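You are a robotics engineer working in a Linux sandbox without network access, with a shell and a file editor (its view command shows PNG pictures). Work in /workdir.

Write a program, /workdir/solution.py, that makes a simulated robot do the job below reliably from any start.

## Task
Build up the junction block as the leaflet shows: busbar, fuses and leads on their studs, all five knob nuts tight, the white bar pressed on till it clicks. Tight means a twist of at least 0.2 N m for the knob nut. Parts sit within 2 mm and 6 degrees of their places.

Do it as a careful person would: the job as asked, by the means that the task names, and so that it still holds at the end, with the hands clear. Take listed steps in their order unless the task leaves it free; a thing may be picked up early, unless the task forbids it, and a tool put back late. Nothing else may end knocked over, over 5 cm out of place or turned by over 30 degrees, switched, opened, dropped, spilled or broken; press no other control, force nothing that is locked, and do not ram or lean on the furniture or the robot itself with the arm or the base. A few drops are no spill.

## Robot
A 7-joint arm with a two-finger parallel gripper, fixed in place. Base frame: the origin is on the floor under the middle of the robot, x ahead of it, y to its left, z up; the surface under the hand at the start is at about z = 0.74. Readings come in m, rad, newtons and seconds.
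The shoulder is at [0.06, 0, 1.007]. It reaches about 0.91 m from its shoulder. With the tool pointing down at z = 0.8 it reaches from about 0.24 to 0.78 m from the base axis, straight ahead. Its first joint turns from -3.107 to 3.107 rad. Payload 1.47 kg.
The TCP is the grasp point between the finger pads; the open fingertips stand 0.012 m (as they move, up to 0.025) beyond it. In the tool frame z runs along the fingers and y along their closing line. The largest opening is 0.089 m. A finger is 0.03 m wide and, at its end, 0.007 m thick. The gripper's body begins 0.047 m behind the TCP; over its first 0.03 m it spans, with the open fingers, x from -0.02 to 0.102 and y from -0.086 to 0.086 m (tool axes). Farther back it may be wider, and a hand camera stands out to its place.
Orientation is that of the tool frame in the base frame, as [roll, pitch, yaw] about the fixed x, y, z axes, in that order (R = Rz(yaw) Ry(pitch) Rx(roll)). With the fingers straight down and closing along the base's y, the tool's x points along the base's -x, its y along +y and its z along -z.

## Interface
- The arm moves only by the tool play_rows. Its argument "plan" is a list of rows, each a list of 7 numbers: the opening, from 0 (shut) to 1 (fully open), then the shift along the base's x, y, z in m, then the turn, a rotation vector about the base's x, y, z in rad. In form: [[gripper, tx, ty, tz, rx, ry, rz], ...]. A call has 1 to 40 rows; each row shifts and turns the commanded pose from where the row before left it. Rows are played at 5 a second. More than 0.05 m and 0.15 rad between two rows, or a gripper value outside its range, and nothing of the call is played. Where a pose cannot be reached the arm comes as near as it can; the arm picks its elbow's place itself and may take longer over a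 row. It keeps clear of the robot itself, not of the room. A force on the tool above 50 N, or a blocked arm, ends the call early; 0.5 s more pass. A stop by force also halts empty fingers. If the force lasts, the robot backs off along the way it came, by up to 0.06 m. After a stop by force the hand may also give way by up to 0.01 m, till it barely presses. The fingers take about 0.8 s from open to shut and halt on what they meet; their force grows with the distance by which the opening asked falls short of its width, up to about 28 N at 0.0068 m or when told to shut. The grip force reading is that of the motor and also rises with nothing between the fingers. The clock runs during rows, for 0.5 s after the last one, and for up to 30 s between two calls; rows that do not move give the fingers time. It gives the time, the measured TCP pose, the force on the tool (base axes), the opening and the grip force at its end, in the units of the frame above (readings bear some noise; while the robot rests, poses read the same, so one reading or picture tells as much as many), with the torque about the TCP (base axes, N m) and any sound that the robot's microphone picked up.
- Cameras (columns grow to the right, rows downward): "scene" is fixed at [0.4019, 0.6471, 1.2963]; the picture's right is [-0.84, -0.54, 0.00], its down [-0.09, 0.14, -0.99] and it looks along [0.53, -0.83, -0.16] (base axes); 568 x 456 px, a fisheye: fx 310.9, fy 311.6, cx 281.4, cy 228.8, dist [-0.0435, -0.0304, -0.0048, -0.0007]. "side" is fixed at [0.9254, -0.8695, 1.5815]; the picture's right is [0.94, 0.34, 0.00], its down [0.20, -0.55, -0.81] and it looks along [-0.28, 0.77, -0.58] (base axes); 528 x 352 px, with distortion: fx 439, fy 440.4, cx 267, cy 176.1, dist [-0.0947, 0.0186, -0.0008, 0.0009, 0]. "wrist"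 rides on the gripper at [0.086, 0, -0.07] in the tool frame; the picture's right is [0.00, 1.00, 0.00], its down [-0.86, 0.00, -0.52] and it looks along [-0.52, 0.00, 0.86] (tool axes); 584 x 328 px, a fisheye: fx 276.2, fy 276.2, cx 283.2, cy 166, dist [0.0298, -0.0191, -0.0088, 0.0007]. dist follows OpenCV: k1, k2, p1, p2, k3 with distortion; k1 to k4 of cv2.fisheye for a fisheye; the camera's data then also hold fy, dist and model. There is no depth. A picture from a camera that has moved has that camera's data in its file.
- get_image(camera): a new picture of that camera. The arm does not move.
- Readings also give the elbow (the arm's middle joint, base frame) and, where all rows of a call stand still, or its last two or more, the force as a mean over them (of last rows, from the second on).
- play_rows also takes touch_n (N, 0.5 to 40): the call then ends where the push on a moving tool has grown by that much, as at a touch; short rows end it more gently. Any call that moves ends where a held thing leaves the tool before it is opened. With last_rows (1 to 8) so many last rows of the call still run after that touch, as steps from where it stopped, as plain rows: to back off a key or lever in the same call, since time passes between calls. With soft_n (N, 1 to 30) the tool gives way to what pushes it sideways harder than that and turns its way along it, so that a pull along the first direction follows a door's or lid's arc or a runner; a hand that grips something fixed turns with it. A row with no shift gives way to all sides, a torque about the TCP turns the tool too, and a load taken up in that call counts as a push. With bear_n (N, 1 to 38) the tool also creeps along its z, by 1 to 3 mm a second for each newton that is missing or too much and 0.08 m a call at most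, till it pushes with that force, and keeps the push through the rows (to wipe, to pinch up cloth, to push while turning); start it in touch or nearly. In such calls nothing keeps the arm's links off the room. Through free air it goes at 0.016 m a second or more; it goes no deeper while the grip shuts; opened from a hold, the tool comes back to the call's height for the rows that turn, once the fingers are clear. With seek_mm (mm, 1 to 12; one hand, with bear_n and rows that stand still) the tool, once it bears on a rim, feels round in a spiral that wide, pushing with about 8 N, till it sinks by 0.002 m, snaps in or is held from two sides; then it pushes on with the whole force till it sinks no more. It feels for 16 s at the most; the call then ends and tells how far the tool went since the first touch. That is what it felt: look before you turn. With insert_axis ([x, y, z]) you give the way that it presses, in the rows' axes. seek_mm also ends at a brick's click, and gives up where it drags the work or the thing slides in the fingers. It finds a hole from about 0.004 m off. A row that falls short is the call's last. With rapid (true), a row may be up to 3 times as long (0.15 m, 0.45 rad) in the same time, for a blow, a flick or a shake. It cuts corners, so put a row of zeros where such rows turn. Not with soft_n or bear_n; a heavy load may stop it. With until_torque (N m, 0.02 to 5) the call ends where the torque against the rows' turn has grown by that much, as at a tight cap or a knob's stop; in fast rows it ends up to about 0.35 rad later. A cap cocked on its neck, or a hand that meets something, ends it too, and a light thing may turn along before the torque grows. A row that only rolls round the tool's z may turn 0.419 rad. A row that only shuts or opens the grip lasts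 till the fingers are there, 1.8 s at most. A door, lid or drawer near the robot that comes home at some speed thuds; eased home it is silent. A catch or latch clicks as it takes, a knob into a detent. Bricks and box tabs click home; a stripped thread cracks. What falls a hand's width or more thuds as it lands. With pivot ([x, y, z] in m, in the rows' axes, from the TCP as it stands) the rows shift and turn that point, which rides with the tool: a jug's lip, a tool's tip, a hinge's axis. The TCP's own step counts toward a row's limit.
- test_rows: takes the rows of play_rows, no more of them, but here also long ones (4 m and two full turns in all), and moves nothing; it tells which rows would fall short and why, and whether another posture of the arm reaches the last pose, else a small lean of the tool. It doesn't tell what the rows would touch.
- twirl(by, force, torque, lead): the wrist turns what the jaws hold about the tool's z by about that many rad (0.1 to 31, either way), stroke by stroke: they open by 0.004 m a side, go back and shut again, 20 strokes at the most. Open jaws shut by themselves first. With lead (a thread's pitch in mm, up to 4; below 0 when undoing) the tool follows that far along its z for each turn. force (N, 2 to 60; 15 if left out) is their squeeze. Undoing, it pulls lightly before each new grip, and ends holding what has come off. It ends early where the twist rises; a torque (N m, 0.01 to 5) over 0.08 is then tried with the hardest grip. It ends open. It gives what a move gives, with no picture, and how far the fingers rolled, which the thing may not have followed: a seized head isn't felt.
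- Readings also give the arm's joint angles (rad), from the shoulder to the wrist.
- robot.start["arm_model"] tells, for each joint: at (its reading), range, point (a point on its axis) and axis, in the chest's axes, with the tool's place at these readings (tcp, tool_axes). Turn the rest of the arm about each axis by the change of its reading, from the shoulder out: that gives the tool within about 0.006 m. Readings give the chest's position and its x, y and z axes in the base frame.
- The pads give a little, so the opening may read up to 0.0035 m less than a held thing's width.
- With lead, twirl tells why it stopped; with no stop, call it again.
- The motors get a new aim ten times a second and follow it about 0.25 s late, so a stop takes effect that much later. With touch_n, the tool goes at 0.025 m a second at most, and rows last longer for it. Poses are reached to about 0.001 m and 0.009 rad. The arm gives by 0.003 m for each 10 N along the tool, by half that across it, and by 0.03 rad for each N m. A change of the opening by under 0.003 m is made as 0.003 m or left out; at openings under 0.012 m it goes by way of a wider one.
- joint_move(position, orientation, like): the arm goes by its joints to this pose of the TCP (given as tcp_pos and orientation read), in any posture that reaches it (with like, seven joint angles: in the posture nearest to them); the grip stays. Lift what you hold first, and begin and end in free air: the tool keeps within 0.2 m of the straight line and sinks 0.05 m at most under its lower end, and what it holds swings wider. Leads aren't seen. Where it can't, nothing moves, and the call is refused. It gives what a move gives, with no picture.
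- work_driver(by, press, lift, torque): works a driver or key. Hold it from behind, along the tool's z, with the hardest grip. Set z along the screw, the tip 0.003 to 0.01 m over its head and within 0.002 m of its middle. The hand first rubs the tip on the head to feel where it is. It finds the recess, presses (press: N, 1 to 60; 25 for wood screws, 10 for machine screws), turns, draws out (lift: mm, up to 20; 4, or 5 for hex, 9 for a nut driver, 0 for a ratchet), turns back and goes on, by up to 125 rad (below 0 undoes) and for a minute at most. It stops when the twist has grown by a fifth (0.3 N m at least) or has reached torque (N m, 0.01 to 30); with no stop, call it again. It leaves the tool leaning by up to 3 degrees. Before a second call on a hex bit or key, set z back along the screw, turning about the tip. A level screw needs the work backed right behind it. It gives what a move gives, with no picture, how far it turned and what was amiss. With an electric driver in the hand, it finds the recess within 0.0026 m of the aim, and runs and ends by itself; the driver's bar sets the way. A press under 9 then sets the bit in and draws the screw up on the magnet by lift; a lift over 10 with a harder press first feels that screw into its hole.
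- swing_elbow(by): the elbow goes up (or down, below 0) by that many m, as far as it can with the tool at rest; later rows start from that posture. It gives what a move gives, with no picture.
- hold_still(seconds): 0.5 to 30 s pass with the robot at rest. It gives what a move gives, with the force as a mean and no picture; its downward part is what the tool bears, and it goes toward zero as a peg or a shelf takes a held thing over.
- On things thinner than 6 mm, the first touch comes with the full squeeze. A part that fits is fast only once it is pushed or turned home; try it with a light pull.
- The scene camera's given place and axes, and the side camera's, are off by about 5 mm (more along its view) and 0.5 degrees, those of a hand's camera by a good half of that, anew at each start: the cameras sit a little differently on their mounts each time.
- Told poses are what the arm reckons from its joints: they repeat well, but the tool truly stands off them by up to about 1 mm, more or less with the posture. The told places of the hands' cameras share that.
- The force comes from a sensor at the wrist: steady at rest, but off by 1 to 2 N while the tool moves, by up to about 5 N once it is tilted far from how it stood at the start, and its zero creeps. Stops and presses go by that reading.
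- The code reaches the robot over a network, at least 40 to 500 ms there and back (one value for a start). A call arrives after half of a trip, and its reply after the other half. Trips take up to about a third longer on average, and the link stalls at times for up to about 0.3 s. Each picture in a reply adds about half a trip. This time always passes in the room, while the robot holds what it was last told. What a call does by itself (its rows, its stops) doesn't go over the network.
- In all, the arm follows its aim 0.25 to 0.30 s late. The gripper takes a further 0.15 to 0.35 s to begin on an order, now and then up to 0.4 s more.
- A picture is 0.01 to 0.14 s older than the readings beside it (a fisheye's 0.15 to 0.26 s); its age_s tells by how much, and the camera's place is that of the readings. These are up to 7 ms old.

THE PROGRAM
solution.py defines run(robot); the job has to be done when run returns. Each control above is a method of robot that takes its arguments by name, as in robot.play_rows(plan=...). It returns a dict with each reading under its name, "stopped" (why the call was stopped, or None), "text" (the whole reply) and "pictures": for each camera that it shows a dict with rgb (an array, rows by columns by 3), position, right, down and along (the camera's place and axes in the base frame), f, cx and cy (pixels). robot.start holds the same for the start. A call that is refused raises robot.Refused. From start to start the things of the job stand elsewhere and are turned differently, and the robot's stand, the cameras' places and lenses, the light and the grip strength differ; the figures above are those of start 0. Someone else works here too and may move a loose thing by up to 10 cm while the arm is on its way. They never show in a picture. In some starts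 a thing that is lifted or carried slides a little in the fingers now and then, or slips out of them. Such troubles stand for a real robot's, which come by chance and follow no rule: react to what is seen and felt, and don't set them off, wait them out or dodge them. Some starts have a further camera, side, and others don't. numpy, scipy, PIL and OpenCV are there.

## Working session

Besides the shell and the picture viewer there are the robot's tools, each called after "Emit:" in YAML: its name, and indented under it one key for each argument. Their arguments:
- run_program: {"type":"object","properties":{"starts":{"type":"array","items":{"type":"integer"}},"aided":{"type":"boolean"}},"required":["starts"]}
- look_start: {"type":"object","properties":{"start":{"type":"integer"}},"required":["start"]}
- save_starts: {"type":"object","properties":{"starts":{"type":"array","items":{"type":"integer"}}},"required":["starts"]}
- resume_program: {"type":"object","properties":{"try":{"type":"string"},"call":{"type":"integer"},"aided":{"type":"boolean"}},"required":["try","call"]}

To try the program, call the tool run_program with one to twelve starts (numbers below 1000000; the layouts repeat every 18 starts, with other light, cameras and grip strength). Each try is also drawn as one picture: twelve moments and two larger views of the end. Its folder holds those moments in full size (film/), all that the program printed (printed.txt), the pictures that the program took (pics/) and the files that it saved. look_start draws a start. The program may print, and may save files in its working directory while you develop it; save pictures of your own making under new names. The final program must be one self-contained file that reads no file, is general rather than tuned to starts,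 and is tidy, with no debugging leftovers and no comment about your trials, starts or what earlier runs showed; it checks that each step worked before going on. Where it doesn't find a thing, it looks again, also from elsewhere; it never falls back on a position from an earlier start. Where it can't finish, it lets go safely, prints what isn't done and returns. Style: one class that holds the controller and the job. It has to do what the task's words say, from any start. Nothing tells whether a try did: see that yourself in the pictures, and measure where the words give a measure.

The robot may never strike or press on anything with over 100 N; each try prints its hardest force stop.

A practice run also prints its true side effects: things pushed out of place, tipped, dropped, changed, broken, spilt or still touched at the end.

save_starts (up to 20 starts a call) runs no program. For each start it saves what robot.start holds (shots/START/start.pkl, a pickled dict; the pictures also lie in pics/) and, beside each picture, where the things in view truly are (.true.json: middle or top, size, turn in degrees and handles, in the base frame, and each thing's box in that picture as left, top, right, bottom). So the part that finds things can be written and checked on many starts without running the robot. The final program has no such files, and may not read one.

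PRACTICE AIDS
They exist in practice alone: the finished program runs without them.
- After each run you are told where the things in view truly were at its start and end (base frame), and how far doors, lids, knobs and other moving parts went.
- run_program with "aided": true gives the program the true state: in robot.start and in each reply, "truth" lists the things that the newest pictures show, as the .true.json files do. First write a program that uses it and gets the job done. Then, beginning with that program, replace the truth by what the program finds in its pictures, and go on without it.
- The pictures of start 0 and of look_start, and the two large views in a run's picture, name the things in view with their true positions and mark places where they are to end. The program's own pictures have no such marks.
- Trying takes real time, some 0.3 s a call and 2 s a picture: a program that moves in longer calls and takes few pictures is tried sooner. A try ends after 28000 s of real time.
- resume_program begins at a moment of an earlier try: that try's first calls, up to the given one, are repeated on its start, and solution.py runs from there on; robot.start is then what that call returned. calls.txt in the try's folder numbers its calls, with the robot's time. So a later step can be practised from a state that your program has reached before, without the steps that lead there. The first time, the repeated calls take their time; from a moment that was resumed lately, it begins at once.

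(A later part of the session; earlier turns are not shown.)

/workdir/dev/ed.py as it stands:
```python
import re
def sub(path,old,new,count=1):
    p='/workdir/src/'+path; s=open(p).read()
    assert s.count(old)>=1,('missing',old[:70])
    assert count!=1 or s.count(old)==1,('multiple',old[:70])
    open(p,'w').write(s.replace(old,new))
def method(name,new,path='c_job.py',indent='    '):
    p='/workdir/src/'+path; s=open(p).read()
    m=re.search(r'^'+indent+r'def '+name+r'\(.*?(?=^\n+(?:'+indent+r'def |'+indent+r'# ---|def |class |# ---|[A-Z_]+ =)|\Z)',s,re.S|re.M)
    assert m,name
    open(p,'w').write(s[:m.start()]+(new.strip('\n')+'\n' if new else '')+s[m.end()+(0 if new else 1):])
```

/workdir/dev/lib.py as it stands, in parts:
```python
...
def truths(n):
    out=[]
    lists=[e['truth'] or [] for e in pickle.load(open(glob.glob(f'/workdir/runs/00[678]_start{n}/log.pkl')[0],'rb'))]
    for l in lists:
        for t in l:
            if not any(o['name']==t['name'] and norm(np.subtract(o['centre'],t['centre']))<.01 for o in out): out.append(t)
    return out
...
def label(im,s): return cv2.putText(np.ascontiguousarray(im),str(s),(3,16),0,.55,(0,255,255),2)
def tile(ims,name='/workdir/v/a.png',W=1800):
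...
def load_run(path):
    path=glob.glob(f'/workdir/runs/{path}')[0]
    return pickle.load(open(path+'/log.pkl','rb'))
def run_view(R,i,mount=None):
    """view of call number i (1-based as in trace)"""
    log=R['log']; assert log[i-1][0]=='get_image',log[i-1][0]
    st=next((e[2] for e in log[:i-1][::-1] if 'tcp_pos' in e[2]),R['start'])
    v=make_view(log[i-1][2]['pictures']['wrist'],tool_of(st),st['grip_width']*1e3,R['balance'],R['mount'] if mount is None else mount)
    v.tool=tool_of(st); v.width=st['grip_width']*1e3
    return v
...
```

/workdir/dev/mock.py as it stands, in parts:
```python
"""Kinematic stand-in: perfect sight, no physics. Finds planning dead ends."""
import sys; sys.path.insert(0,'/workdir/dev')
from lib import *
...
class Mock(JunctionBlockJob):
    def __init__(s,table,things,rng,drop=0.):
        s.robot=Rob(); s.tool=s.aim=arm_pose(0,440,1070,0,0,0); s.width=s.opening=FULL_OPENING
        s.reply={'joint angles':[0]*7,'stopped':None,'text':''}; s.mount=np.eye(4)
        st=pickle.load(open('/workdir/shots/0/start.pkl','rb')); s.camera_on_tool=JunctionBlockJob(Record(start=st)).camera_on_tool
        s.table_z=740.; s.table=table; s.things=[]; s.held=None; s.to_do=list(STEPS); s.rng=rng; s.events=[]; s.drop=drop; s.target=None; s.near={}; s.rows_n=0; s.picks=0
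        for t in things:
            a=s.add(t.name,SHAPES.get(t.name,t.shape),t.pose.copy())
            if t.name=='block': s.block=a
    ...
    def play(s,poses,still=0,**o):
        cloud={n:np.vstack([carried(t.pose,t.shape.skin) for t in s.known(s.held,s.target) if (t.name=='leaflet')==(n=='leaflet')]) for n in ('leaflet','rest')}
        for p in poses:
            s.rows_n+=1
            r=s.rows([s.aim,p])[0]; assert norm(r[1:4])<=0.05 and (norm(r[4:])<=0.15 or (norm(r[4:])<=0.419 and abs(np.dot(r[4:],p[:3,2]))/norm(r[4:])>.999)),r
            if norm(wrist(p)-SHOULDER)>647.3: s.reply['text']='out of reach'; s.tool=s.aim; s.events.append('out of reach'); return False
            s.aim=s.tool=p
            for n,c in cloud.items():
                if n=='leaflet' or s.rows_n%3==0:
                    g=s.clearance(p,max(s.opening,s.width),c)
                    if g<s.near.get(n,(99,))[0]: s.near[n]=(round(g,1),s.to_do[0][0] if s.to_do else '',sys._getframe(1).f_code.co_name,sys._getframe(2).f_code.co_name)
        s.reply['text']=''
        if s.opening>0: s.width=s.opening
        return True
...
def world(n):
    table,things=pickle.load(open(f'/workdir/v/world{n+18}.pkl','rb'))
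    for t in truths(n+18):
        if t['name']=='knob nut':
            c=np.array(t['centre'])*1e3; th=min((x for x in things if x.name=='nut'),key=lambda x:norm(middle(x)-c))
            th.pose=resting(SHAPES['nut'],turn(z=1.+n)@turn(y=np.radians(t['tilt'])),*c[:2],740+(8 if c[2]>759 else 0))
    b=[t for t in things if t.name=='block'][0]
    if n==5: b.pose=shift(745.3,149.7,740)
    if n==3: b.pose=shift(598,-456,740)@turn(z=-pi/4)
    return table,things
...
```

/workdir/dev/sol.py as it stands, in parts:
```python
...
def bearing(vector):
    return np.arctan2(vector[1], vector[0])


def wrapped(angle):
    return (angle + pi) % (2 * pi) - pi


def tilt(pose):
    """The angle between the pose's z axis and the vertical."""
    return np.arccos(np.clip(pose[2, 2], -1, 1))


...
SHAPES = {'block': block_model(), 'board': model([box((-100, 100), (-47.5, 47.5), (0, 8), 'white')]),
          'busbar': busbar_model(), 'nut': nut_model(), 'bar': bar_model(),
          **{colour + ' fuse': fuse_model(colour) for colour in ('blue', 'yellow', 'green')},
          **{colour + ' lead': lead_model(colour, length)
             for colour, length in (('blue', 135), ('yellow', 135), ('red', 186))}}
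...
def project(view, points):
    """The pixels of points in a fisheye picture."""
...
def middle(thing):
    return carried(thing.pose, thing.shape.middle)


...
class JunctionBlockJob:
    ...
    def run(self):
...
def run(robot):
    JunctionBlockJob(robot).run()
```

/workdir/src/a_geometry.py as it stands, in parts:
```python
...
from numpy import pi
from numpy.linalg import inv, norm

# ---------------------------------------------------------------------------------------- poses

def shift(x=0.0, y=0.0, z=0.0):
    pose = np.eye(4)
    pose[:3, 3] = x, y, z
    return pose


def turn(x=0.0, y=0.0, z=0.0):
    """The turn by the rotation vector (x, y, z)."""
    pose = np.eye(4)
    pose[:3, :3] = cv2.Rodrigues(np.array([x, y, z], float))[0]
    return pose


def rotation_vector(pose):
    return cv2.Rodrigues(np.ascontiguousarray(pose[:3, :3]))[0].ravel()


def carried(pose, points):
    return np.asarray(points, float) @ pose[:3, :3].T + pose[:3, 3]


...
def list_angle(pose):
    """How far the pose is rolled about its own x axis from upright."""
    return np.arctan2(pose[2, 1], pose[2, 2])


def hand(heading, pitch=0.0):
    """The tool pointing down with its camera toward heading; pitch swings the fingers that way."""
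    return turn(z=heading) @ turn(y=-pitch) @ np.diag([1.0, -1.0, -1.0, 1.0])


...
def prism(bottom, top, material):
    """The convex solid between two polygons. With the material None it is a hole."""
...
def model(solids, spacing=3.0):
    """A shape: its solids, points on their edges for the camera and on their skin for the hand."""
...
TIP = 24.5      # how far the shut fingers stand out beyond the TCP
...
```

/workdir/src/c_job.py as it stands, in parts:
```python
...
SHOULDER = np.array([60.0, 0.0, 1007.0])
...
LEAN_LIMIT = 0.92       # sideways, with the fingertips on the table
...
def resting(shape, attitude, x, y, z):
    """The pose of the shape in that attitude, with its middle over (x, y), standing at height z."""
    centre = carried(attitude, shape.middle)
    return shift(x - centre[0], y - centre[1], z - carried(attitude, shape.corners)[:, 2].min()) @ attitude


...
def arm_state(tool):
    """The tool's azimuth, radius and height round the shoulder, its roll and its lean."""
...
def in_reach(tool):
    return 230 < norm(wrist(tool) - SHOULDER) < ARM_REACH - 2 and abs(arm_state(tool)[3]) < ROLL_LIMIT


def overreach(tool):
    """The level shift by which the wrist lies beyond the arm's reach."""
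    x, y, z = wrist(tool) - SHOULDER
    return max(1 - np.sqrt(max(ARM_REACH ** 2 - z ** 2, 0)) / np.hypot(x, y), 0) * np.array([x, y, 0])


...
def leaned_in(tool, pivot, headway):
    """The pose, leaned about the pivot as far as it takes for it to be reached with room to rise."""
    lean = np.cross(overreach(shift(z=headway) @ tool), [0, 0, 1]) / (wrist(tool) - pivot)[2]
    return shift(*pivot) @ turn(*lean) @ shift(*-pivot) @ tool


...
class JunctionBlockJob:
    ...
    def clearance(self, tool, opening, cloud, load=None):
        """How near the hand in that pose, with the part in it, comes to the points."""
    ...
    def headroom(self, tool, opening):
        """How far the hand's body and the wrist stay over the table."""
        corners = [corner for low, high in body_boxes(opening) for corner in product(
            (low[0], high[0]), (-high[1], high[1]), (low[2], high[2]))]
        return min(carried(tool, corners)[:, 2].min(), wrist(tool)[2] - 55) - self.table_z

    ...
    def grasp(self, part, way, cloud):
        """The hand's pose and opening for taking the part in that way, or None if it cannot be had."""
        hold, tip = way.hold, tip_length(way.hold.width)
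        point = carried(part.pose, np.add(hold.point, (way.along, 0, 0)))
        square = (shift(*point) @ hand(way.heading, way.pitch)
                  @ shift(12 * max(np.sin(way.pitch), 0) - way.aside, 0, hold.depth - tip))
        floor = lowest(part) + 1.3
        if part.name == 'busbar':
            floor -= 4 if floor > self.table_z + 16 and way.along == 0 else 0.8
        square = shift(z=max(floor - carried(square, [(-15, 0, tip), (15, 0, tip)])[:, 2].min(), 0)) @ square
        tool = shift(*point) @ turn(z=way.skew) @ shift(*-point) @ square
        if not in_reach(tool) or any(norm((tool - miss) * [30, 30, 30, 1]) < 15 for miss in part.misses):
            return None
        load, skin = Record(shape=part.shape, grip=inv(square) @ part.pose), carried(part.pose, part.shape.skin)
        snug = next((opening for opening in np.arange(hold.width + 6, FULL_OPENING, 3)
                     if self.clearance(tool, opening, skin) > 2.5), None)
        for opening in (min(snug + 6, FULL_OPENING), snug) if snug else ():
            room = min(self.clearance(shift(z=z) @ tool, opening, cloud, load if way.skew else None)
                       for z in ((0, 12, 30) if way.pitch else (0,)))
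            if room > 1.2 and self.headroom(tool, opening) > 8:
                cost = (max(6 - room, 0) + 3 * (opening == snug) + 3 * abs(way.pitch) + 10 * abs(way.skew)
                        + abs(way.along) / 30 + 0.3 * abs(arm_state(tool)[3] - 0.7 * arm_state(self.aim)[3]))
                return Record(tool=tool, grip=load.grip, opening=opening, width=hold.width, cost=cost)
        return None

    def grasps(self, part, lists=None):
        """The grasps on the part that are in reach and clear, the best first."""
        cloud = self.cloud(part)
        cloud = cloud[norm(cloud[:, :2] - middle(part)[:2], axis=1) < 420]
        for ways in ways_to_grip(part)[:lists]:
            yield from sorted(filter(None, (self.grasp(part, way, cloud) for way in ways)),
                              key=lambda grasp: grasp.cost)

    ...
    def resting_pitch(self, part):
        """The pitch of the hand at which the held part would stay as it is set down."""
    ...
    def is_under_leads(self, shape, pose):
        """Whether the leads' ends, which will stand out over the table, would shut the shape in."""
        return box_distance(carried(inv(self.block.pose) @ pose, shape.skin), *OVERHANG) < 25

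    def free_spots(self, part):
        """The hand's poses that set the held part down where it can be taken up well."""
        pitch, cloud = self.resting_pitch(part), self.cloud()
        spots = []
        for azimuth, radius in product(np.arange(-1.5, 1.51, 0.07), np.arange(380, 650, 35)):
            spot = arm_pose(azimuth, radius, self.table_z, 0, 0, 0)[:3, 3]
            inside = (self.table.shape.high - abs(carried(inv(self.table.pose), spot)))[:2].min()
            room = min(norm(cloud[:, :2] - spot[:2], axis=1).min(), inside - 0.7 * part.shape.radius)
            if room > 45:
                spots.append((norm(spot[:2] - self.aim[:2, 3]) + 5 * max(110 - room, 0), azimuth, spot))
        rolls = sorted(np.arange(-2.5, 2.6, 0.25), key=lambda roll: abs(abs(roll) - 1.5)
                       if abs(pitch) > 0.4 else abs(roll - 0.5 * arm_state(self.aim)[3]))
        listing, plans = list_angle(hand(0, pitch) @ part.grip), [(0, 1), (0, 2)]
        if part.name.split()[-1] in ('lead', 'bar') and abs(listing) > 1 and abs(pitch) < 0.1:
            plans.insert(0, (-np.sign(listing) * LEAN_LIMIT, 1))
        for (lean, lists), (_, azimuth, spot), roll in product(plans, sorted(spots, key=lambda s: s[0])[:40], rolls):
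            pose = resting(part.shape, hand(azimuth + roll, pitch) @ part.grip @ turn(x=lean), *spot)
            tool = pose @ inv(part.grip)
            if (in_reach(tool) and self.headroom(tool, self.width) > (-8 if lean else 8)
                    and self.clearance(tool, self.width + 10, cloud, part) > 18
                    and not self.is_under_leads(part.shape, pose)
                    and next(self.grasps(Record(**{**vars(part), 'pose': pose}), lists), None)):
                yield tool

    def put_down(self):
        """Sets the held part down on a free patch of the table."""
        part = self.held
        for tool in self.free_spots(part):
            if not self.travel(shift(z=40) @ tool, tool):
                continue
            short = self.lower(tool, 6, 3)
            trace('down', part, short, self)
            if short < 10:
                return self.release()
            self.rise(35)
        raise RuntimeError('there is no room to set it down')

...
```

View /workdir/runs/020_start3/pics/000_side.png

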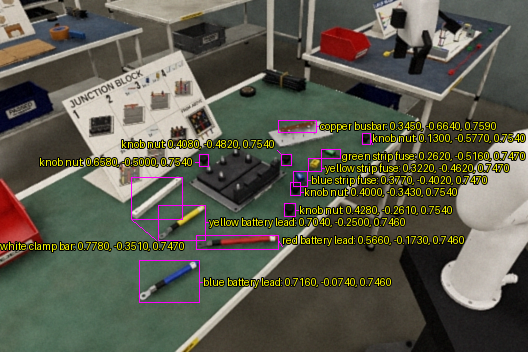

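```bash
cd /workdir && cat > /tmp/e.py <<'EOF'
import sys; sys.path.insert(0,'/workdir/dev')
from ed import *
f='c_job.py'
sub('a_geometry.py','''from numpy.linalg import inv, norm
''','''from numpy.linalg import inv, norm
from scipy.spatial import cKDTree
''')
method('free_spots','''
    def free_patches(self, part, pitch):
        """Places on the table with room for the held part and the fingers, each with a heading for
        the hand, the handiest first."""
        attitude, skin = hand(0, pitch), part.shape.skin
        tips = list(product((-15, 15), (-self.width / 2 - 12, self.width / 2 + 12), [TIP]))
        outline = carried(attitude, np.vstack([carried(part.grip, skin[::len(skin) // 30]), tips]))
        outline = (outline - carried(attitude @ part.grip, part.shape.middle)) @ (1, 1j, 0)
        azimuth, radius, roll = (axis.ravel() for axis in np.meshgrid(
            np.arange(-1.6, 1.6, 0.04), np.arange(380, 730, 20), np.arange(-2.5, 2.6, 0.25)))
        spots = SHOULDER[0] + radius * np.exp(1j * azimuth)
        points = spots[:, None] + np.exp(1j * (azimuth + roll))[:, None] * outline
        points = np.stack([points.real, points.imag, 0 * points.real], -1)
        local = carried(inv(self.table.pose), points)[..., :2]
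        room = (self.table.shape.high[:2] - abs(local)).min((1, 2)) - 15
        gaps = cKDTree(self.cloud()[:, :2]).query(points[room > 8, :, :2], distance_upper_bound=80)[0]
        room[room > 8] = np.minimum(room[room > 8], gaps.min(1))
        strain = abs(abs(roll) - 1.5) if abs(pitch) > 0.4 else abs(roll - arm_state(self.aim)[3] / 2)
        cost = (abs(spots - self.aim[:2, 3] @ (1, 1j)) + 10 * (60 - room).clip(0) + 60 * strain
                + 2 * (radius - 620).clip(0))
        return [(spots[i].real, spots[i].imag, azimuth[i] + roll[i])
                for i in np.argsort(cost) if room[i] > 8]

    def set_down_poses(self, part):
        """The hand's poses that set the held part down where it can be taken up well."""
        pitch, cloud = self.resting_pitch(part), self.cloud()
        listing, plans = list_angle(hand(0, pitch) @ part.grip), [(0, 1), (0, 2), (0, 0)]
        if part.name.split()[-1] in ('lead', 'bar') and abs(listing) > 1 and abs(pitch) < 0.1:
            plans.insert(0, (-np.sign(listing) * LEAN_LIMIT, 1))
        for (lean, lists), (x, y, heading) in product(plans, self.free_patches(part, pitch)[:700]):
            attitude = hand(heading, pitch) @ part.grip @ turn(x=lean)
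            pose = resting(part.shape, attitude, x, y, self.table_z)
            tool = pose @ inv(part.grip)
            if (in_reach(tool) and self.headroom(tool, self.width) > (-8 if lean else 8)
                    and not self.is_under_leads(part.shape, pose)
                    and self.clearance(tool, self.width + 10, cloud) > 6
                    and (not lists or any(self.grasps(Record(**{**vars(part), 'pose': pose}), lists)))):
                yield tool
''')
sub(f,"for tool in self.free_spots(part):","for tool in islice(self.set_down_poses(part), 40):")
sub(f,'''        tool = shift(*point) @ turn(z=way.skew) @ shift(*-point) @ square
        if not in_reach(tool) or''','''        tool = shift(*point) @ turn(z=way.skew) @ shift(*-point) @ square
        if part.name != 'nut' and 0 < norm(overreach(tool, 3)) < 15:
            # As the jaws close, the part rolls with a lean across it, but keeps its own pitch.
            leaned = leaned_in(tool, point, 3)
            tool, square = leaned, square @ turn(y=rotation_vector(inv(tool) @ leaned)[1])
            square = shift(*point - carried(square @ inv(tool), point)) @ square if way.skew == 0 else square
        if not in_reach(tool) or''')
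EOF
python /tmp/e.py; grep -n "def grasp(" -A34 src/c_job.py
```

```text
559:    def grasp(self, part, way, cloud):
560-        """The hand's pose and opening for taking the part in that way, or None if it cannot be had."""
561-        hold, tip = way.hold, tip_length(way.hold.width)
562-        point = carried(part.pose, np.add(hold.point, (way.along, 0, 0)))
563-        square = (shift(*point) @ hand(way.heading, way.pitch)
564-                  @ shift(12 * max(np.sin(way.pitch), 0) - way.aside, 0, hold.depth - tip))
565-        floor = lowest(part) + 1.3
566-        if part.name == 'busbar':
567-            floor -= 4 if floor > self.table_z + 16 and way.along == 0 else 0.8
568-        square = shift(z=max(floor - carried(square, [(-15, 0, tip), (15, 0, tip)])[:, 2].min(), 0)) @ square
569-        tool = shift(*point) @ turn(z=way.skew) @ shift(*-point) @ square
570-        if part.name != 'nut' and 0 < norm(overreach(tool, 3)) < 15:
571-            # As the jaws close, the part rolls with a lean across it, but keeps its own pitch.
572-            leaned = leaned_in(tool, point, 3)
573-            tool, square = leaned, square @ turn(y=rotation_vector(inv(tool) @ leaned)[1])
574-            square = shift(*point - carried(square @ inv(tool), point)) @ square if way.skew == 0 else square
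575-        if not in_reach(tool) or any(norm((tool - miss) * [30, 30, 30, 1]) < 15 for miss in part.misses):
576-            return None
577-        load, skin = Record(shape=part.shape, grip=inv(square) @ part.pose), carried(part.pose, part.shape.skin)
578-        snug = next((opening for opening in np.arange(hold.width + 6, FULL_OPENING, 3)
579-                     if self.clearance(tool, opening, skin) > 2.5), None)
580-        for opening in (min(snug + 6, FULL_OPENING), snug) if snug else ():
581-            room = min(self.clearance(shift(z=z) @ tool, opening, cloud, load if way.skew else None)
582-                       for z in ((0, 12, 30) if way.pitch else (0,)))
583-            if room > 1.2 and self.headroom(tool, opening) > 8:
584-                cost = (max(6 - room, 0) + 3 * (opening == snug) + 3 * abs(way.pitch) + 10 * abs(way.skew)
585-                        + abs(way.along) / 30 + 0.3 * abs(arm_state(tool)[3] - 0.7 * arm_state(self.aim)[3]))
586-                return Record(tool=tool, grip=load.grip, opening=opening, width=hold.width, cost=cost)
587-        return None
588-
589-    def grasps(self, part, lists=None):
590-        """The grasps on the part that are in reach and clear, the best first."""
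591-        cloud = self.cloud(part)
592-        cloud = cloud[norm(cloud[:, :2] - middle(part)[:2], axis=1) < 420]
593-        for ways in ways_to_grip(part)[:lists]:
```

```bash
cd /workdir && cat > /tmp/e.py <<'EOF'
import sys; sys.path.insert(0,'/workdir/dev')
from ed import *
f='c_job.py'
s=open('/workdir/src/c_job.py').read()
a=s.index("        if part.name != 'nut' and 0 < norm(overreach(tool, 3))"); b=s.index("        if not in_reach(tool) or any(norm((tool - miss)")
open('/workdir/src/c_job.py','w').write(s[:a]+s[b:])
EOF
python /tmp/e.py
python - <<'EOF'
s=open('/workdir/dev/mock.py').read()
s=s.replace("""    for t in truths(n+18):
""","""    if n==16: things.append(Record(name='nut',shape=SHAPES['nut'],pose=shift(578,361,748)))
    for t in truths(n+18):
""").replace("(round(g,1),","(round(float(g),1),").replace("if (t.name=='leaflet')==(n=='leaflet')]","if (t.name=='leaflet')==(n=='leaflet') and t.name!='board']")
open('/workdir/dev/mock.py','w').write(s)
EOF
export OMP_NUM_THREADS=1 OPENBLAS_NUM_THREADS=1; (timeout 560 python dev/mock.py 0 3 0 1 2 4 5 6 7 8 > /tmp/m1.txt 2>&1 &) ; sleep 2; timeout 560 python dev/mock.py 0 9 10 11 12 13 14 15 16 17 | cut -c1-260; sleep 45; cut -c1-260 /tmp/m1.txt
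```

```text
9 OK picks 13 {'rest': (1.5, 'busbar', 'lower', 'lower'), 'leaflet': (26.1, 'blue fuse', 'lower', 'lower')} {} 17s
10 OK picks 15 {'rest': (1.5, 'busbar', 'lower', 'lower'), 'leaflet': (34.3, 'bar', 'lower', 'lower')} {} 18s
11 OK picks 14 {'rest': (0.0, 'busbar', 'lower', 'lower'), 'leaflet': (28.7, 'nut', 'lower', 'lower')} {} 18s
12 OK picks 13 {'rest': (0.0, 'busbar', 'lower', 'lower'), 'leaflet': (10.5, 'nut', 'glide', 'travel')} {} 16s
13 OK picks 16 {'rest': (0.0, 'busbar', 'lower', 'lower'), 'leaflet': (10.6, 'nut', 'glide', 'travel')} {} 22s
14 OK picks 15 {'rest': (1.5, 'busbar', 'lower', 'lower'), 'leaflet': (3.6, 'nut', 'glide', 'travel')} {} 17s
15 OK picks 15 {'rest': (1.5, 'busbar', 'lower', 'lower'), 'leaflet': (29.2, 'nut', 'lower', 'lower')} {} 20s
16 OK picks 14 {'rest': (0.0, 'busbar', 'lower', 'lower'), 'leaflet': (33.6, 'nut', 'lower', 'lower')} {} 17s
17 OK picks 14 {'rest': (0.0, 'busbar', 'lower', 'lower'), 'leaflet': (62.3, 'nut', 'lower', 'lower')} {} 21s
3 OK picks 16 {'rest': (0.5, 'busbar', 'lower', 'lower'), 'leaflet': (36.1, 'bar', 'lower', 'lower')} {} 25s
0 OK picks 17 {'rest': (2.1, 'yellow fuse', 'lower', 'lower'), 'leaflet': (47.8, 'nut', 'lower', 'lower')} {} 28s
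1 OK picks 14 {'rest': (0.0, 'busbar', 'lower', 'lower'), 'leaflet': (13.1, 'nut', 'glide', 'travel')} {} 19s
2 OK picks 15 {'rest': (1.5, 'busbar', 'lower', 'lower'), 'leaflet': (24.3, 'bar', 'glide', 'travel')} {} 17s
4 OK picks 17 {'rest': (0.0, 'busbar', 'lower', 'lower'), 'leaflet': (7.1, 'nut', 'glide', 'travel')} {} 19s
5 OK picks 19 {'leaflet': (5.8, 'nut', 'glide', 'travel'), 'rest': (0.0, 'busbar', 'lower', 'lower')} {} 22s
6 OK picks 12 {'rest': (0.0, 'busbar', 'lower', 'lower'), 'leaflet': (7.4, 'bar', 'glide', 'travel')} {} 14s
7 OK picks 16 {'rest': (0.0, 'busbar', 'lower', 'lower'), 'leaflet': (30.4, 'blue fuse', 'glide', 'travel')} {} 19s
8 OK picks 20 {'rest': (1.5, 'busbar', 'lower', 'lower'), 'leaflet': (15.5, 'blue fuse', 'glide', 'travel')} {} 32s
```

```bash
cd /workdir && cat > /tmp/e.py <<'EOF'
import sys; sys.path.insert(0,'/workdir/dev')
from ed import *
method('leaflet_model','''
def leaflet_model(material):
    """The origin lies in the middle of the foot of the printed face, which leans toward +x. The
    skin stands off, the more the higher, to keep the arm well away."""
    section = [(0, 0), (193, 0), (160, 265)]
    shape = model([prism(*[[(x, y, z) for x, z in section] for y in (-210, 210)], material)], 8.0)
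    shape.skin += shape.skin[:, 2:] * (shape.skin * (0, 1 / 2500, 0) + (-0.1, 0, 0.06))
    return shape
''',path='a_geometry.py',indent='')
EOF
python /tmp/e.py; sed -i "s/a=s.add(t.name,SHAPES.get(t.name,t.shape),t.pose.copy())/a=s.add(t.name,leaflet_model('any') if t.name=='leaflet' else SHAPES.get(t.name,t.shape),t.pose.copy())/" dev/mock.py
export OMP_NUM_THREADS=1 OPENBLAS_NUM_THREADS=1; python dev/lib.py; (timeout 570 python dev/mock.py 0.3 $(seq 0 8) > /tmp/m1.txt 2>&1 &) ; sleep 2; timeout 570 python dev/mock.py 0.3 $(seq 9 17) | sed 's/Stopped.*Not done/ND/' | cut -c1-300; sleep 5; sed 's/Stopped.*Not done/ND/' /tmp/m1.txt | cut -c1-300
```

```text
9 OK picks 31 {'rest': (1.5, 'busbar', 'lower', 'lower'), 'leaflet': (6.6, 'nut', 'lower', 'lower')} {} 45s
10 OK picks 34 {'rest': (1.5, 'busbar', 'lower', 'lower'), 'leaflet': (30.6, 'bar', 'lower', 'lower')} {} 45s
11 FAIL picks 16 {'rest': (39.7, 'busbar', 'lower', 'lower'), 'leaflet': (70.9, 'busbar', 'glide', 'travel')} {'busbar: it cannot be gripped where it lies': 15, 'ND: busbar, blue fuse, yellow fuse, blue lead, yellow lead, red lead, nut, nut, nut, nut, nut, bar': 1} 73s
12 OK picks 34 {'rest': (0.0, 'blue fuse', 'glide', 'travel'), 'leaflet': (11.3, 'nut', 'glide', 'release')} {} 41s
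13 OK picks 23 {'rest': (0.0, 'busbar', 'lower', 'lower'), 'leaflet': (6.4, 'nut', 'lower', 'lower')} {} 28s
14 OK picks 27 {'rest': (1.5, 'busbar', 'lower', 'lower'), 'leaflet': (6.5, 'nut', 'glide', 'travel')} {} 43s
15 FAIL picks 19 {'rest': (1.5, 'busbar', 'lower', 'lower')} {} 24s
16 OK picks 45 {'rest': (0.0, 'busbar', 'lower', 'lower'), 'leaflet': (7.8, 'nut', 'glide', 'travel')} {} 65s
17 OK picks 26 {'rest': (0.0, 'busbar', 'lower', 'lower'), 'leaflet': (24.1, 'nut', 'glide', 'travel')} {} 27s
0 OK picks 41 {'rest': (2.1, 'yellow fuse', 'lower', 'lower'), 'leaflet': (3.3, 'nut', 'lower', 'lower')} {} 57s
1 OK picks 28 {'rest': (0.0, 'busbar', 'lower', 'lower'), 'leaflet': (0.0, 'nut', 'glide', 'travel')} {} 39s
2 OK picks 33 {'leaflet': (0.6, 'bar', 'glide', 'travel'), 'rest': (1.6, 'blue fuse', 'lower', 'lower')} {} 39s
3 FAIL picks 16 {'rest': (55.1, 'busbar', 'lower', 'lower')} {'busbar: it cannot be gripped where it lies': 15, 'ND: busbar, blue fuse, yellow fuse, blue lead, yellow lead, red lead, nut, nut, nut, nut, nut, bar': 1} 16s
4 FAIL picks 19 {'rest': (0.0, 'busbar', 'lower', 'lower'), 'leaflet': (77.5, 'busbar', 'glide', 'travel')} {} 21s
5 FAIL picks 32 {'leaflet': (14.6, 'yellow fuse', 'glide', 'travel'), 'rest': (0.0, 'busbar', 'lower', 'lower')} {'ND: red lead, nut, nut, nut, nut, nut, bar': 1} 35s
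6 OK picks 17 {'rest': (0.0, 'busbar', 'lower', 'lower'), 'leaflet': (0.0, 'bar', 'glide', 'travel')} {} 24s
7 OK picks 23 {'rest': (0.0, 'busbar', 'lower', 'lower'), 'leaflet': (15.1, 'blue fuse', 'glide', 'travel')} {} 30s
8 FAIL picks 35 {'rest': (1.5, 'busbar', 'lower', 'lower'), 'leaflet': (6.2, 'blue fuse', 'glide', 'travel')} {'nut: it cannot be gripped where it lies': 18, 'ND: nut, bar': 1, 'out of reach': 1} 48s
```

```bash
cd /workdir && cat > dev/mock2.py <<'EOF'
from mock import *
class V(Mock):
    def pick(s,part):
        s.log.append(f'{part.name} at {middle(part).round()} r {norm(middle(part)[:2]-SHOULDER[:2]):.0f} blk {carried(inv(s.block.pose),middle(part))[:2].round()} yaw-az {np.degrees(wrapped(bearing(part.pose[:,0])-bearing(middle(part)-SHOULDER))):.0f} tilt {np.degrees(tilt(part.pose)):.0f}')
        try: Mock.pick(s,part); s.log[-1]+=f' -> w{s.last.width} {arm_state(s.last.tool)[3:]}'
        except RuntimeError as e: s.log[-1]+=' '+str(e); raise
for n in map(int,sys.argv[2:]):
    J=V(*world(n%18),np.random.default_rng(n),float(sys.argv[1])); J.log=[]; sol.print=lambda *a:None; J.take_stock=lambda:None; J.run()
    print(n); print('\n'.join(J.log[-17:-11]))
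    pickle.dump((J.table,J.things),open(f'/workdir/v/fail{n}.pkl','wb'))
EOF
export OMP_NUM_THREADS=1 OPENBLAS_NUM_THREADS=1; cd dev; (python mock2.py 0.3 4 5 8 > /tmp/m1.txt 2>&1 &); sleep 2; python mock2.py 0.3 15 3 11 | cut -c1-200; sleep 10; cut -c1-200 /tmp/m1.txt
```

```text
15
yellow fuse at [ 187. -547.  747.] r 561 blk [-180. -404.] yaw-az -106 tilt 0 -> w19 [1.29 0.   0.  ]
blue lead at [724.  35. 746.] r 665 blk [-212.  388.] yaw-az 13 tilt 0 dropped
blue lead at [734. -14. 746.] r 674 blk [-170.  360.] yaw-az 126 tilt 121 -> w2.4 [-1.05  0.    0.  ]
blue lead at [680.   0. 746.] r 620 blk [-218.  332.] yaw-az -137 tilt 121 -> w2.4 [0.83 0.   0.  ]
blue lead at [658. -48. 746.] r 600 blk [-200.  282.] yaw-az -137 tilt 121 -> w2.4 [0.83 0.   0.  ]
blue lead at [676. -74. 746.] r 620 blk [-169.  276.] yaw-az -151 tilt 121 -> w2.4 [0.55 0.   0.  ]
3
busbar at [ 349. -666.  759.] r 726 blk [ -28. -325.] yaw-az 85 tilt 0 dropped
busbar at [ 378. -706.  742.] r 774 blk [  21. -333.] yaw-az -98 tilt 0 it cannot be gripped where it lies
busbar at [ 378. -706.  742.] r 774 blk [  21. -333.] yaw-az -98 tilt 0 it cannot be gripped where it lies
busbar at [ 378. -706.  742.] r 774 blk [  21. -333.] yaw-az -98 tilt 0 it cannot be gripped where it lies
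busbar at [ 378. -706.  742.] r 774 blk [  21. -333.] yaw-az -98 tilt 0 it cannot be gripped where it lies
11
busbar at [ 387. -438.  759.] r 546 blk [ -62. -289.] yaw-az 100 tilt 0 dropped
busbar at [ 435. -442.  742.] r 580 blk [ -25. -259.] yaw-az 96 tilt 0 it cannot be gripped where it lies
busbar at [ 435. -442.  742.] r 580 blk [ -25. -259.] yaw-az 96 tilt 0 it cannot be gripped where it lies
busbar at [ 435. -442.  742.] r 580 blk [ -25. -259.] yaw-az 96 tilt 0 it cannot be gripped where it lies
busbar at [ 435. -442.  742.] r 580 blk [ -25. -259.] yaw-az 96 tilt 0 it cannot be gripped where it lies
4
yellow fuse at [ 239. -356.  747.] r 398 blk [-275. -235.] yaw-az 87 tilt 0 -> w19 [1.51 0.   0.  ]
blue lead at [765.  24. 747.] r 706 blk [-171.  406.] yaw-az -23 tilt 0 dropped
blue lead at [780.   7. 746.] r 720 blk [-149.  404.] yaw-az 62 tilt 121 -> w13 [1.09 0.   0.  ]
blue lead at [680.   0. 746.] r 620 blk [-215.  329.] yaw-az 29 tilt 121 -> w2.4 [0.44 0.   0.  ]
blue lead at [680.   0. 746.] r 620 blk [-215.  329.] yaw-az 29 tilt 121 -> w2.4 [0.44 0.   0.  ]
blue lead at [680.   0. 746.] r 620 blk [-215.  329.] yaw-az 29 tilt 121 -> w2.4 [0.44 0.   0.  ]
5
yellow lead at [522. 316. 746.] r 560 blk [-223.  166.] yaw-az -108 tilt 0 -> w13 [-1.86  0.    0.  ]
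red lead at [659. 405. 746.] r 723 blk [-86. 256.] yaw-az -40 tilt 0 dropped
red lead at [644. 447. 746.] r 735 blk [-102.  297.] yaw-az 100 tilt 121 -> w13 [ 1.38  0.29 -0.06]
red lead at [526. 409. 746.] r 620 blk [-219.  259.] yaw-az 43 tilt 121 -> w2.4 [0.66 0.   0.  ]
red lead at [526. 409. 746.] r 620 blk [-219.  259.] yaw-az -129 tilt 121 -> w2.4 [1.02 0.   0.  ]
red lead at [542. 390. 746.] r 620 blk [-203.  240.] yaw-az -137 tilt 121 -> w2.4 [0.86 0.   0.  ]
8
nut at [ 350. -276.  754.] r 400 blk [-201. -197.] yaw-az 151 tilt 0 -> w26.6 [-0.03  0.    0.  ]
nut at [ 692. -379.  752.] r 737 blk [115. -30.] yaw-az 97 tilt 70 it cannot be gripped where it lies
nut at [ 692. -379.  752.] r 737 blk [115. -30.] yaw-az 97 tilt 70 it cannot be gripped where it lies
nut at [ 692. -379.  752.] r 737 blk [115. -30.] yaw-az 97 tilt 70 it cannot be gripped where it lies
nut at [ 692. -379.  752.] r 737 blk [115. -30.] yaw-az 97 tilt 70 it cannot be gripped where it lies
nut at [ 692. -379.  752.] r 737 blk [115. -30.] yaw-az 97 tilt 70 it cannot be gripped where it lies
```

```bash
cd /workdir && for f in runs/009_start* runs/010_start* runs/011_start* runs/019_start*; do grep -v test_rows $f/trace.txt | awk -v f=$f '/identify/{if(d){print "   ->",$4,$5,$6,$7,$8,$9,$10,$11,$12,$13,$14,$15,$16; d=0} last=$4" "$5" "$6" "$7" "$8" "$9} /left the tool/&&/!!/{print substr(f,6),$1,$2,$8,last,"TCP",$(NF-3),$(NF-2),$(NF-1); d=1}' ; done | cut -c1-170
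```

```text
009_start6 #342 t=540 9: nut at [ 629. -159.7 753.2] TCP [0.6228, -0.1045, 0.8548]
   -> nut at [ 626.5 -118.7 753.2] yaw -0 tilt 0.0 sup 0.36 right
009_start6 #398 t=615 5: nut at [ 666.1 -148.9 755. TCP [0.6597, -0.1295, 0.8558]
   -> nut at [ 638.6 -115. 751.7] yaw 90 tilt 70.5 sup 0.06 right
011_start16 #594 t=1041 17: nut at [574.1 28.1 753. ] TCP [0.553, 0.2181, 0.8578]
   -> nut at [561.7 201.2 760.6] yaw -111 tilt 90.0 sup 0.19 right 0.79
011_start4 #447 t=936 27: nut at [ 668.2 -149.1 752.9] TCP [0.6779, -0.0818, 0.806]
   -> nut none []          
011_start6 #55 t=102 8: busbar at [ 546.2 -253. 761.6] TCP [0.5702, -0.1899, 0.8393]
   -> busbar at [ 583.8 -206.7 758.8] yaw 51 tilt 3.9 sup 0.38 right
011_start6 #222 t=310 5: blue lead at [462.8 333.9 745.9] TCP [0.4457, 0.3362, 0.8017]
   -> blue lead at [462.9 334.5 745.9] yaw 174 tilt 0.0 sup 0.45 right
011_start6 #451 t=722 5: nut at [367.4 -88.1 753.2] yaw TCP [0.3989, -0.0889, 0.8697]
   -> nut at [381.4 -83.2 751.4] yaw -138 tilt 70.5 sup 0.17 right 0.80
011_start8 #495 t=945 14: nut at [ 501.7 -347.1 752.9] TCP [0.3722, -0.4862, 0.8299]
   -> nut none []          
011_start8 #607 t=1154 5: bar at [ 786. -218.1 746.1] TCP [0.7976, -0.1906, 0.8052]
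   -> bar at [ 778.5 -211.6 747.3] yaw 46 tilt 3.8 sup 0.83 right
019_start47 #78 t=128 8: blue fuse at [ 363.8 -188.7 TCP [0.5001, -0.2618, 0.8549]
   -> blue fuse none []         
019_start47 #203 t=319 4: blue lead at [ 903.8 -112.7 TCP [0.8629, -0.1144, 0.8046]
   -> blue lead at [ 905.3 -109.6 747. ] yaw 2 tilt 0.0 listgrep: runs/010_start6/trace.txt: No such file or directory
```

```bash
cd /workdir && grep -v test_rows runs/019_start47/trace.txt | grep -A9 "left the tool" | grep -v PRINT | cut -c1-190 | head -24; python - <<'EOF'
import sys; sys.path.insert(0,'/workdir/dev')
from lib import *
for run in ('009_start6','011_start16','011_start4','011_start6','011_start8','019_start47'):
    R=load_run(run); L=R['log']; b=[p for n,p,d in R['things'] if n=='block'][0]
    for i,e in enumerate(L):
        if e[0]=='play_rows' and 'left the tool' in (e[2]['stopped'] or ''):
            j=i
            while not (L[j][0]=='play_rows' and L[j][1]['plan'][0][0]==0 and L[j-1][0]=='play_rows' and L[j-1][1]['plan'][0][0]>0): j-=1
            a,c=np.array(L[j][2]['tcp_pos'])*1e3,np.array(e[2]['tcp_pos'])*1e3
            print(run,i+1,'dt %.1f'%(e[2]['t']-L[j][2]['t']),'dxy %.0f dz %.0f'%(norm((c-a)[:2]),(c-a)[2]),'blk',carried(inv(b),c).round(),'rows',len(e[1]['plan']))
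EOF
```

```text
#78 t=128 !! play_rows stopped in row 8: the held thing left the tool; the commanded pose is now the measured one [] [0.5001, -0.2618, 0.8549] 0.0
#86 t=138 identify blue fuse none [] 
#92 t=145 identify blue fuse at [ 397.9 -171.9  747.3] yaw 74 tilt 180.0 list -180 sup 0.58 right 0.84 news 0.73 [(179, 2.42), (0, 1.92), (90, 1.77)] TRUE [ 0.1 -0.1 -0.3] tilt 180
#95 t=148 hover [-0.31 -0.28  0.  ] sup 0.65 right 0.80 cost 0.0 state [ -0.47 379.08 770.     1.76   0.     0.  ] q7 -1.759
#98 t=153 gripped short 0.0 F=[ 0.  -0.1  0. ] Tz=0.00 w=18.9 
#99 t=153 reference [0.0 -0.4 -0.0 | [ 0.  -0.1 -0. ]] 0.53  w=18.9 TRUE [ 0.  -0.6  0.3] tilt 180
#103 t=160 down short 8.7 F=[0.2 0.1 0.5] Tz=-0.01 w=18.9 [ -0.59 380.56 772.9    2.25   0.     0.  ]
#111 t=169 identify blue fuse at [ 376.2 -211.4  747.3] yaw 95 tilt 180.0 list -180 sup 0.54 right 0.84 news 0.73 [(179, 2.37), (0, 1.92), (89, 1.78)] TRUE [-0.2  0.4 -0.3] tilt 180
#114 t=177 hover [ 0.7  -0.06  0.  ] sup 0.51 right 0.88 cost 1.7 state [ -0.61 372.75 764.76  -2.44   0.16  -0.19] q7 1.962
#117 t=182 gripped short 0.0 F=[ 0.4  0.1 -0.1] Tz=0.00 w=67.8 
--
#203 t=319 !! play_rows stopped in row 4: the held thing left the tool; the commanded pose is now the measured one [] [0.8629, -0.1144, 0.8046] 0.0
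#211 t=327 identify blue lead at [ 905.3 -109.6  747. ] yaw 2 tilt 0.0 list -0 sup 0.51 right 0.87 news 0.79 [(0, 2.44), (120, 2.19), (120, 2.17)] TRUE [-1.3 -0.4 -1. ] tilt 0
#214 t=330 hover [-0.26 -0.24 -0.  ] sup 0.49 right 0.86 cost 3.5 state [ -0.14 812.   770.53   0.17   0.1   -0.54] q7 -0.25
#217 t=335 gripped short 0.0 F=[ 0.4  0.1 -0. ] Tz=0.00 w=12.8 
#218 t=335 reference [-0.2 -0.1 -0.0 | [-0.   0.1  0.1]] 0.52  w=12.8 TRUE [-1.4 -0.6  0.4] tilt 0
#222 t=344 down short 5.9 F=[0.  0.1 0.5] Tz=-0.02 w=12.8 [  0.1  568.98 770.7   -1.06  -0.48  -0.27]
#230 t=354 identify blue lead at [647.2  26.1 747. ] yaw -55 tilt 0.0 list 0 sup 0.41 right 0.83 news 0.74 [(0, 2.25), (120, 2.2), (120, 2.14)] TRUE [ 1.8 -2.1 -1. ] tilt 0
#233 t=359 hover [0.25 0.06 0.  ] sup 0.41 right 0.75 cost 0.4 state [  0.02 598.18 766.7   -0.98   0.     0.  ] q7 0.782
#236 t=364 gripped short 0.0 F=[ 0.1 -0.   0. ] Tz=0.00 w=12.8 
#237 t=364 reference [0.6 -0.1 0.0 | [-0.   0.1  0.1]] 0.35  w=12.8 TRUE [ 2.7 -0.5  1. ] tilt 0Traceback (most recent call last):
  File "<stdin>", line 4, in <module>
KeyError: 'things'
```

```bash
cd /workdir && cat > /tmp/d.py <<'EOF'
import sys; sys.path.insert(0,'/workdir/dev')
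from lib import *
def crop(v,pose,sc=5,pts=((12,12,0),(12,-12,0),(-52,12,10),(-52,-12,10)),marks=None):
    uv=project(v,carried(pose,pts)); c=uv.mean(0); h=34*0+int(np.ptp(uv,axis=0).max()/2+4)
    im=(255*(v.image[:,:,::-1].clip(0,255)/255.)**.8).astype(np.uint8)
    M=np.float32([[1,0,h-c[0]],[0,1,h-c[1]]])*(150/h); out=cv2.warpAffine(im,M,(300,300),flags=cv2.INTER_CUBIC)
    return out
ims=[]
for run in ('018_start6','019_start47','019_start36'):
    R=load_run(run)
    for t in R['trace']:
        if 'lead' in t[2] and t[1] in('identify','hover'):
            idx=[i for i in range(t[0],max(t[0]-5,0),-1) if R['log'][i-1][0]=='get_image'][:2 if t[1]=='identify' else 1]
            for i in idx: ims.append(label(crop(run_view(R,i),t[3]),f'{run[-2:]} {i} {np.degrees(list_angle(t[3])):.0f}'))
print(len(ims)); tile(ims[:16]+ims[-8:])
EOF
python /tmp/d.py
```

```text
34
```

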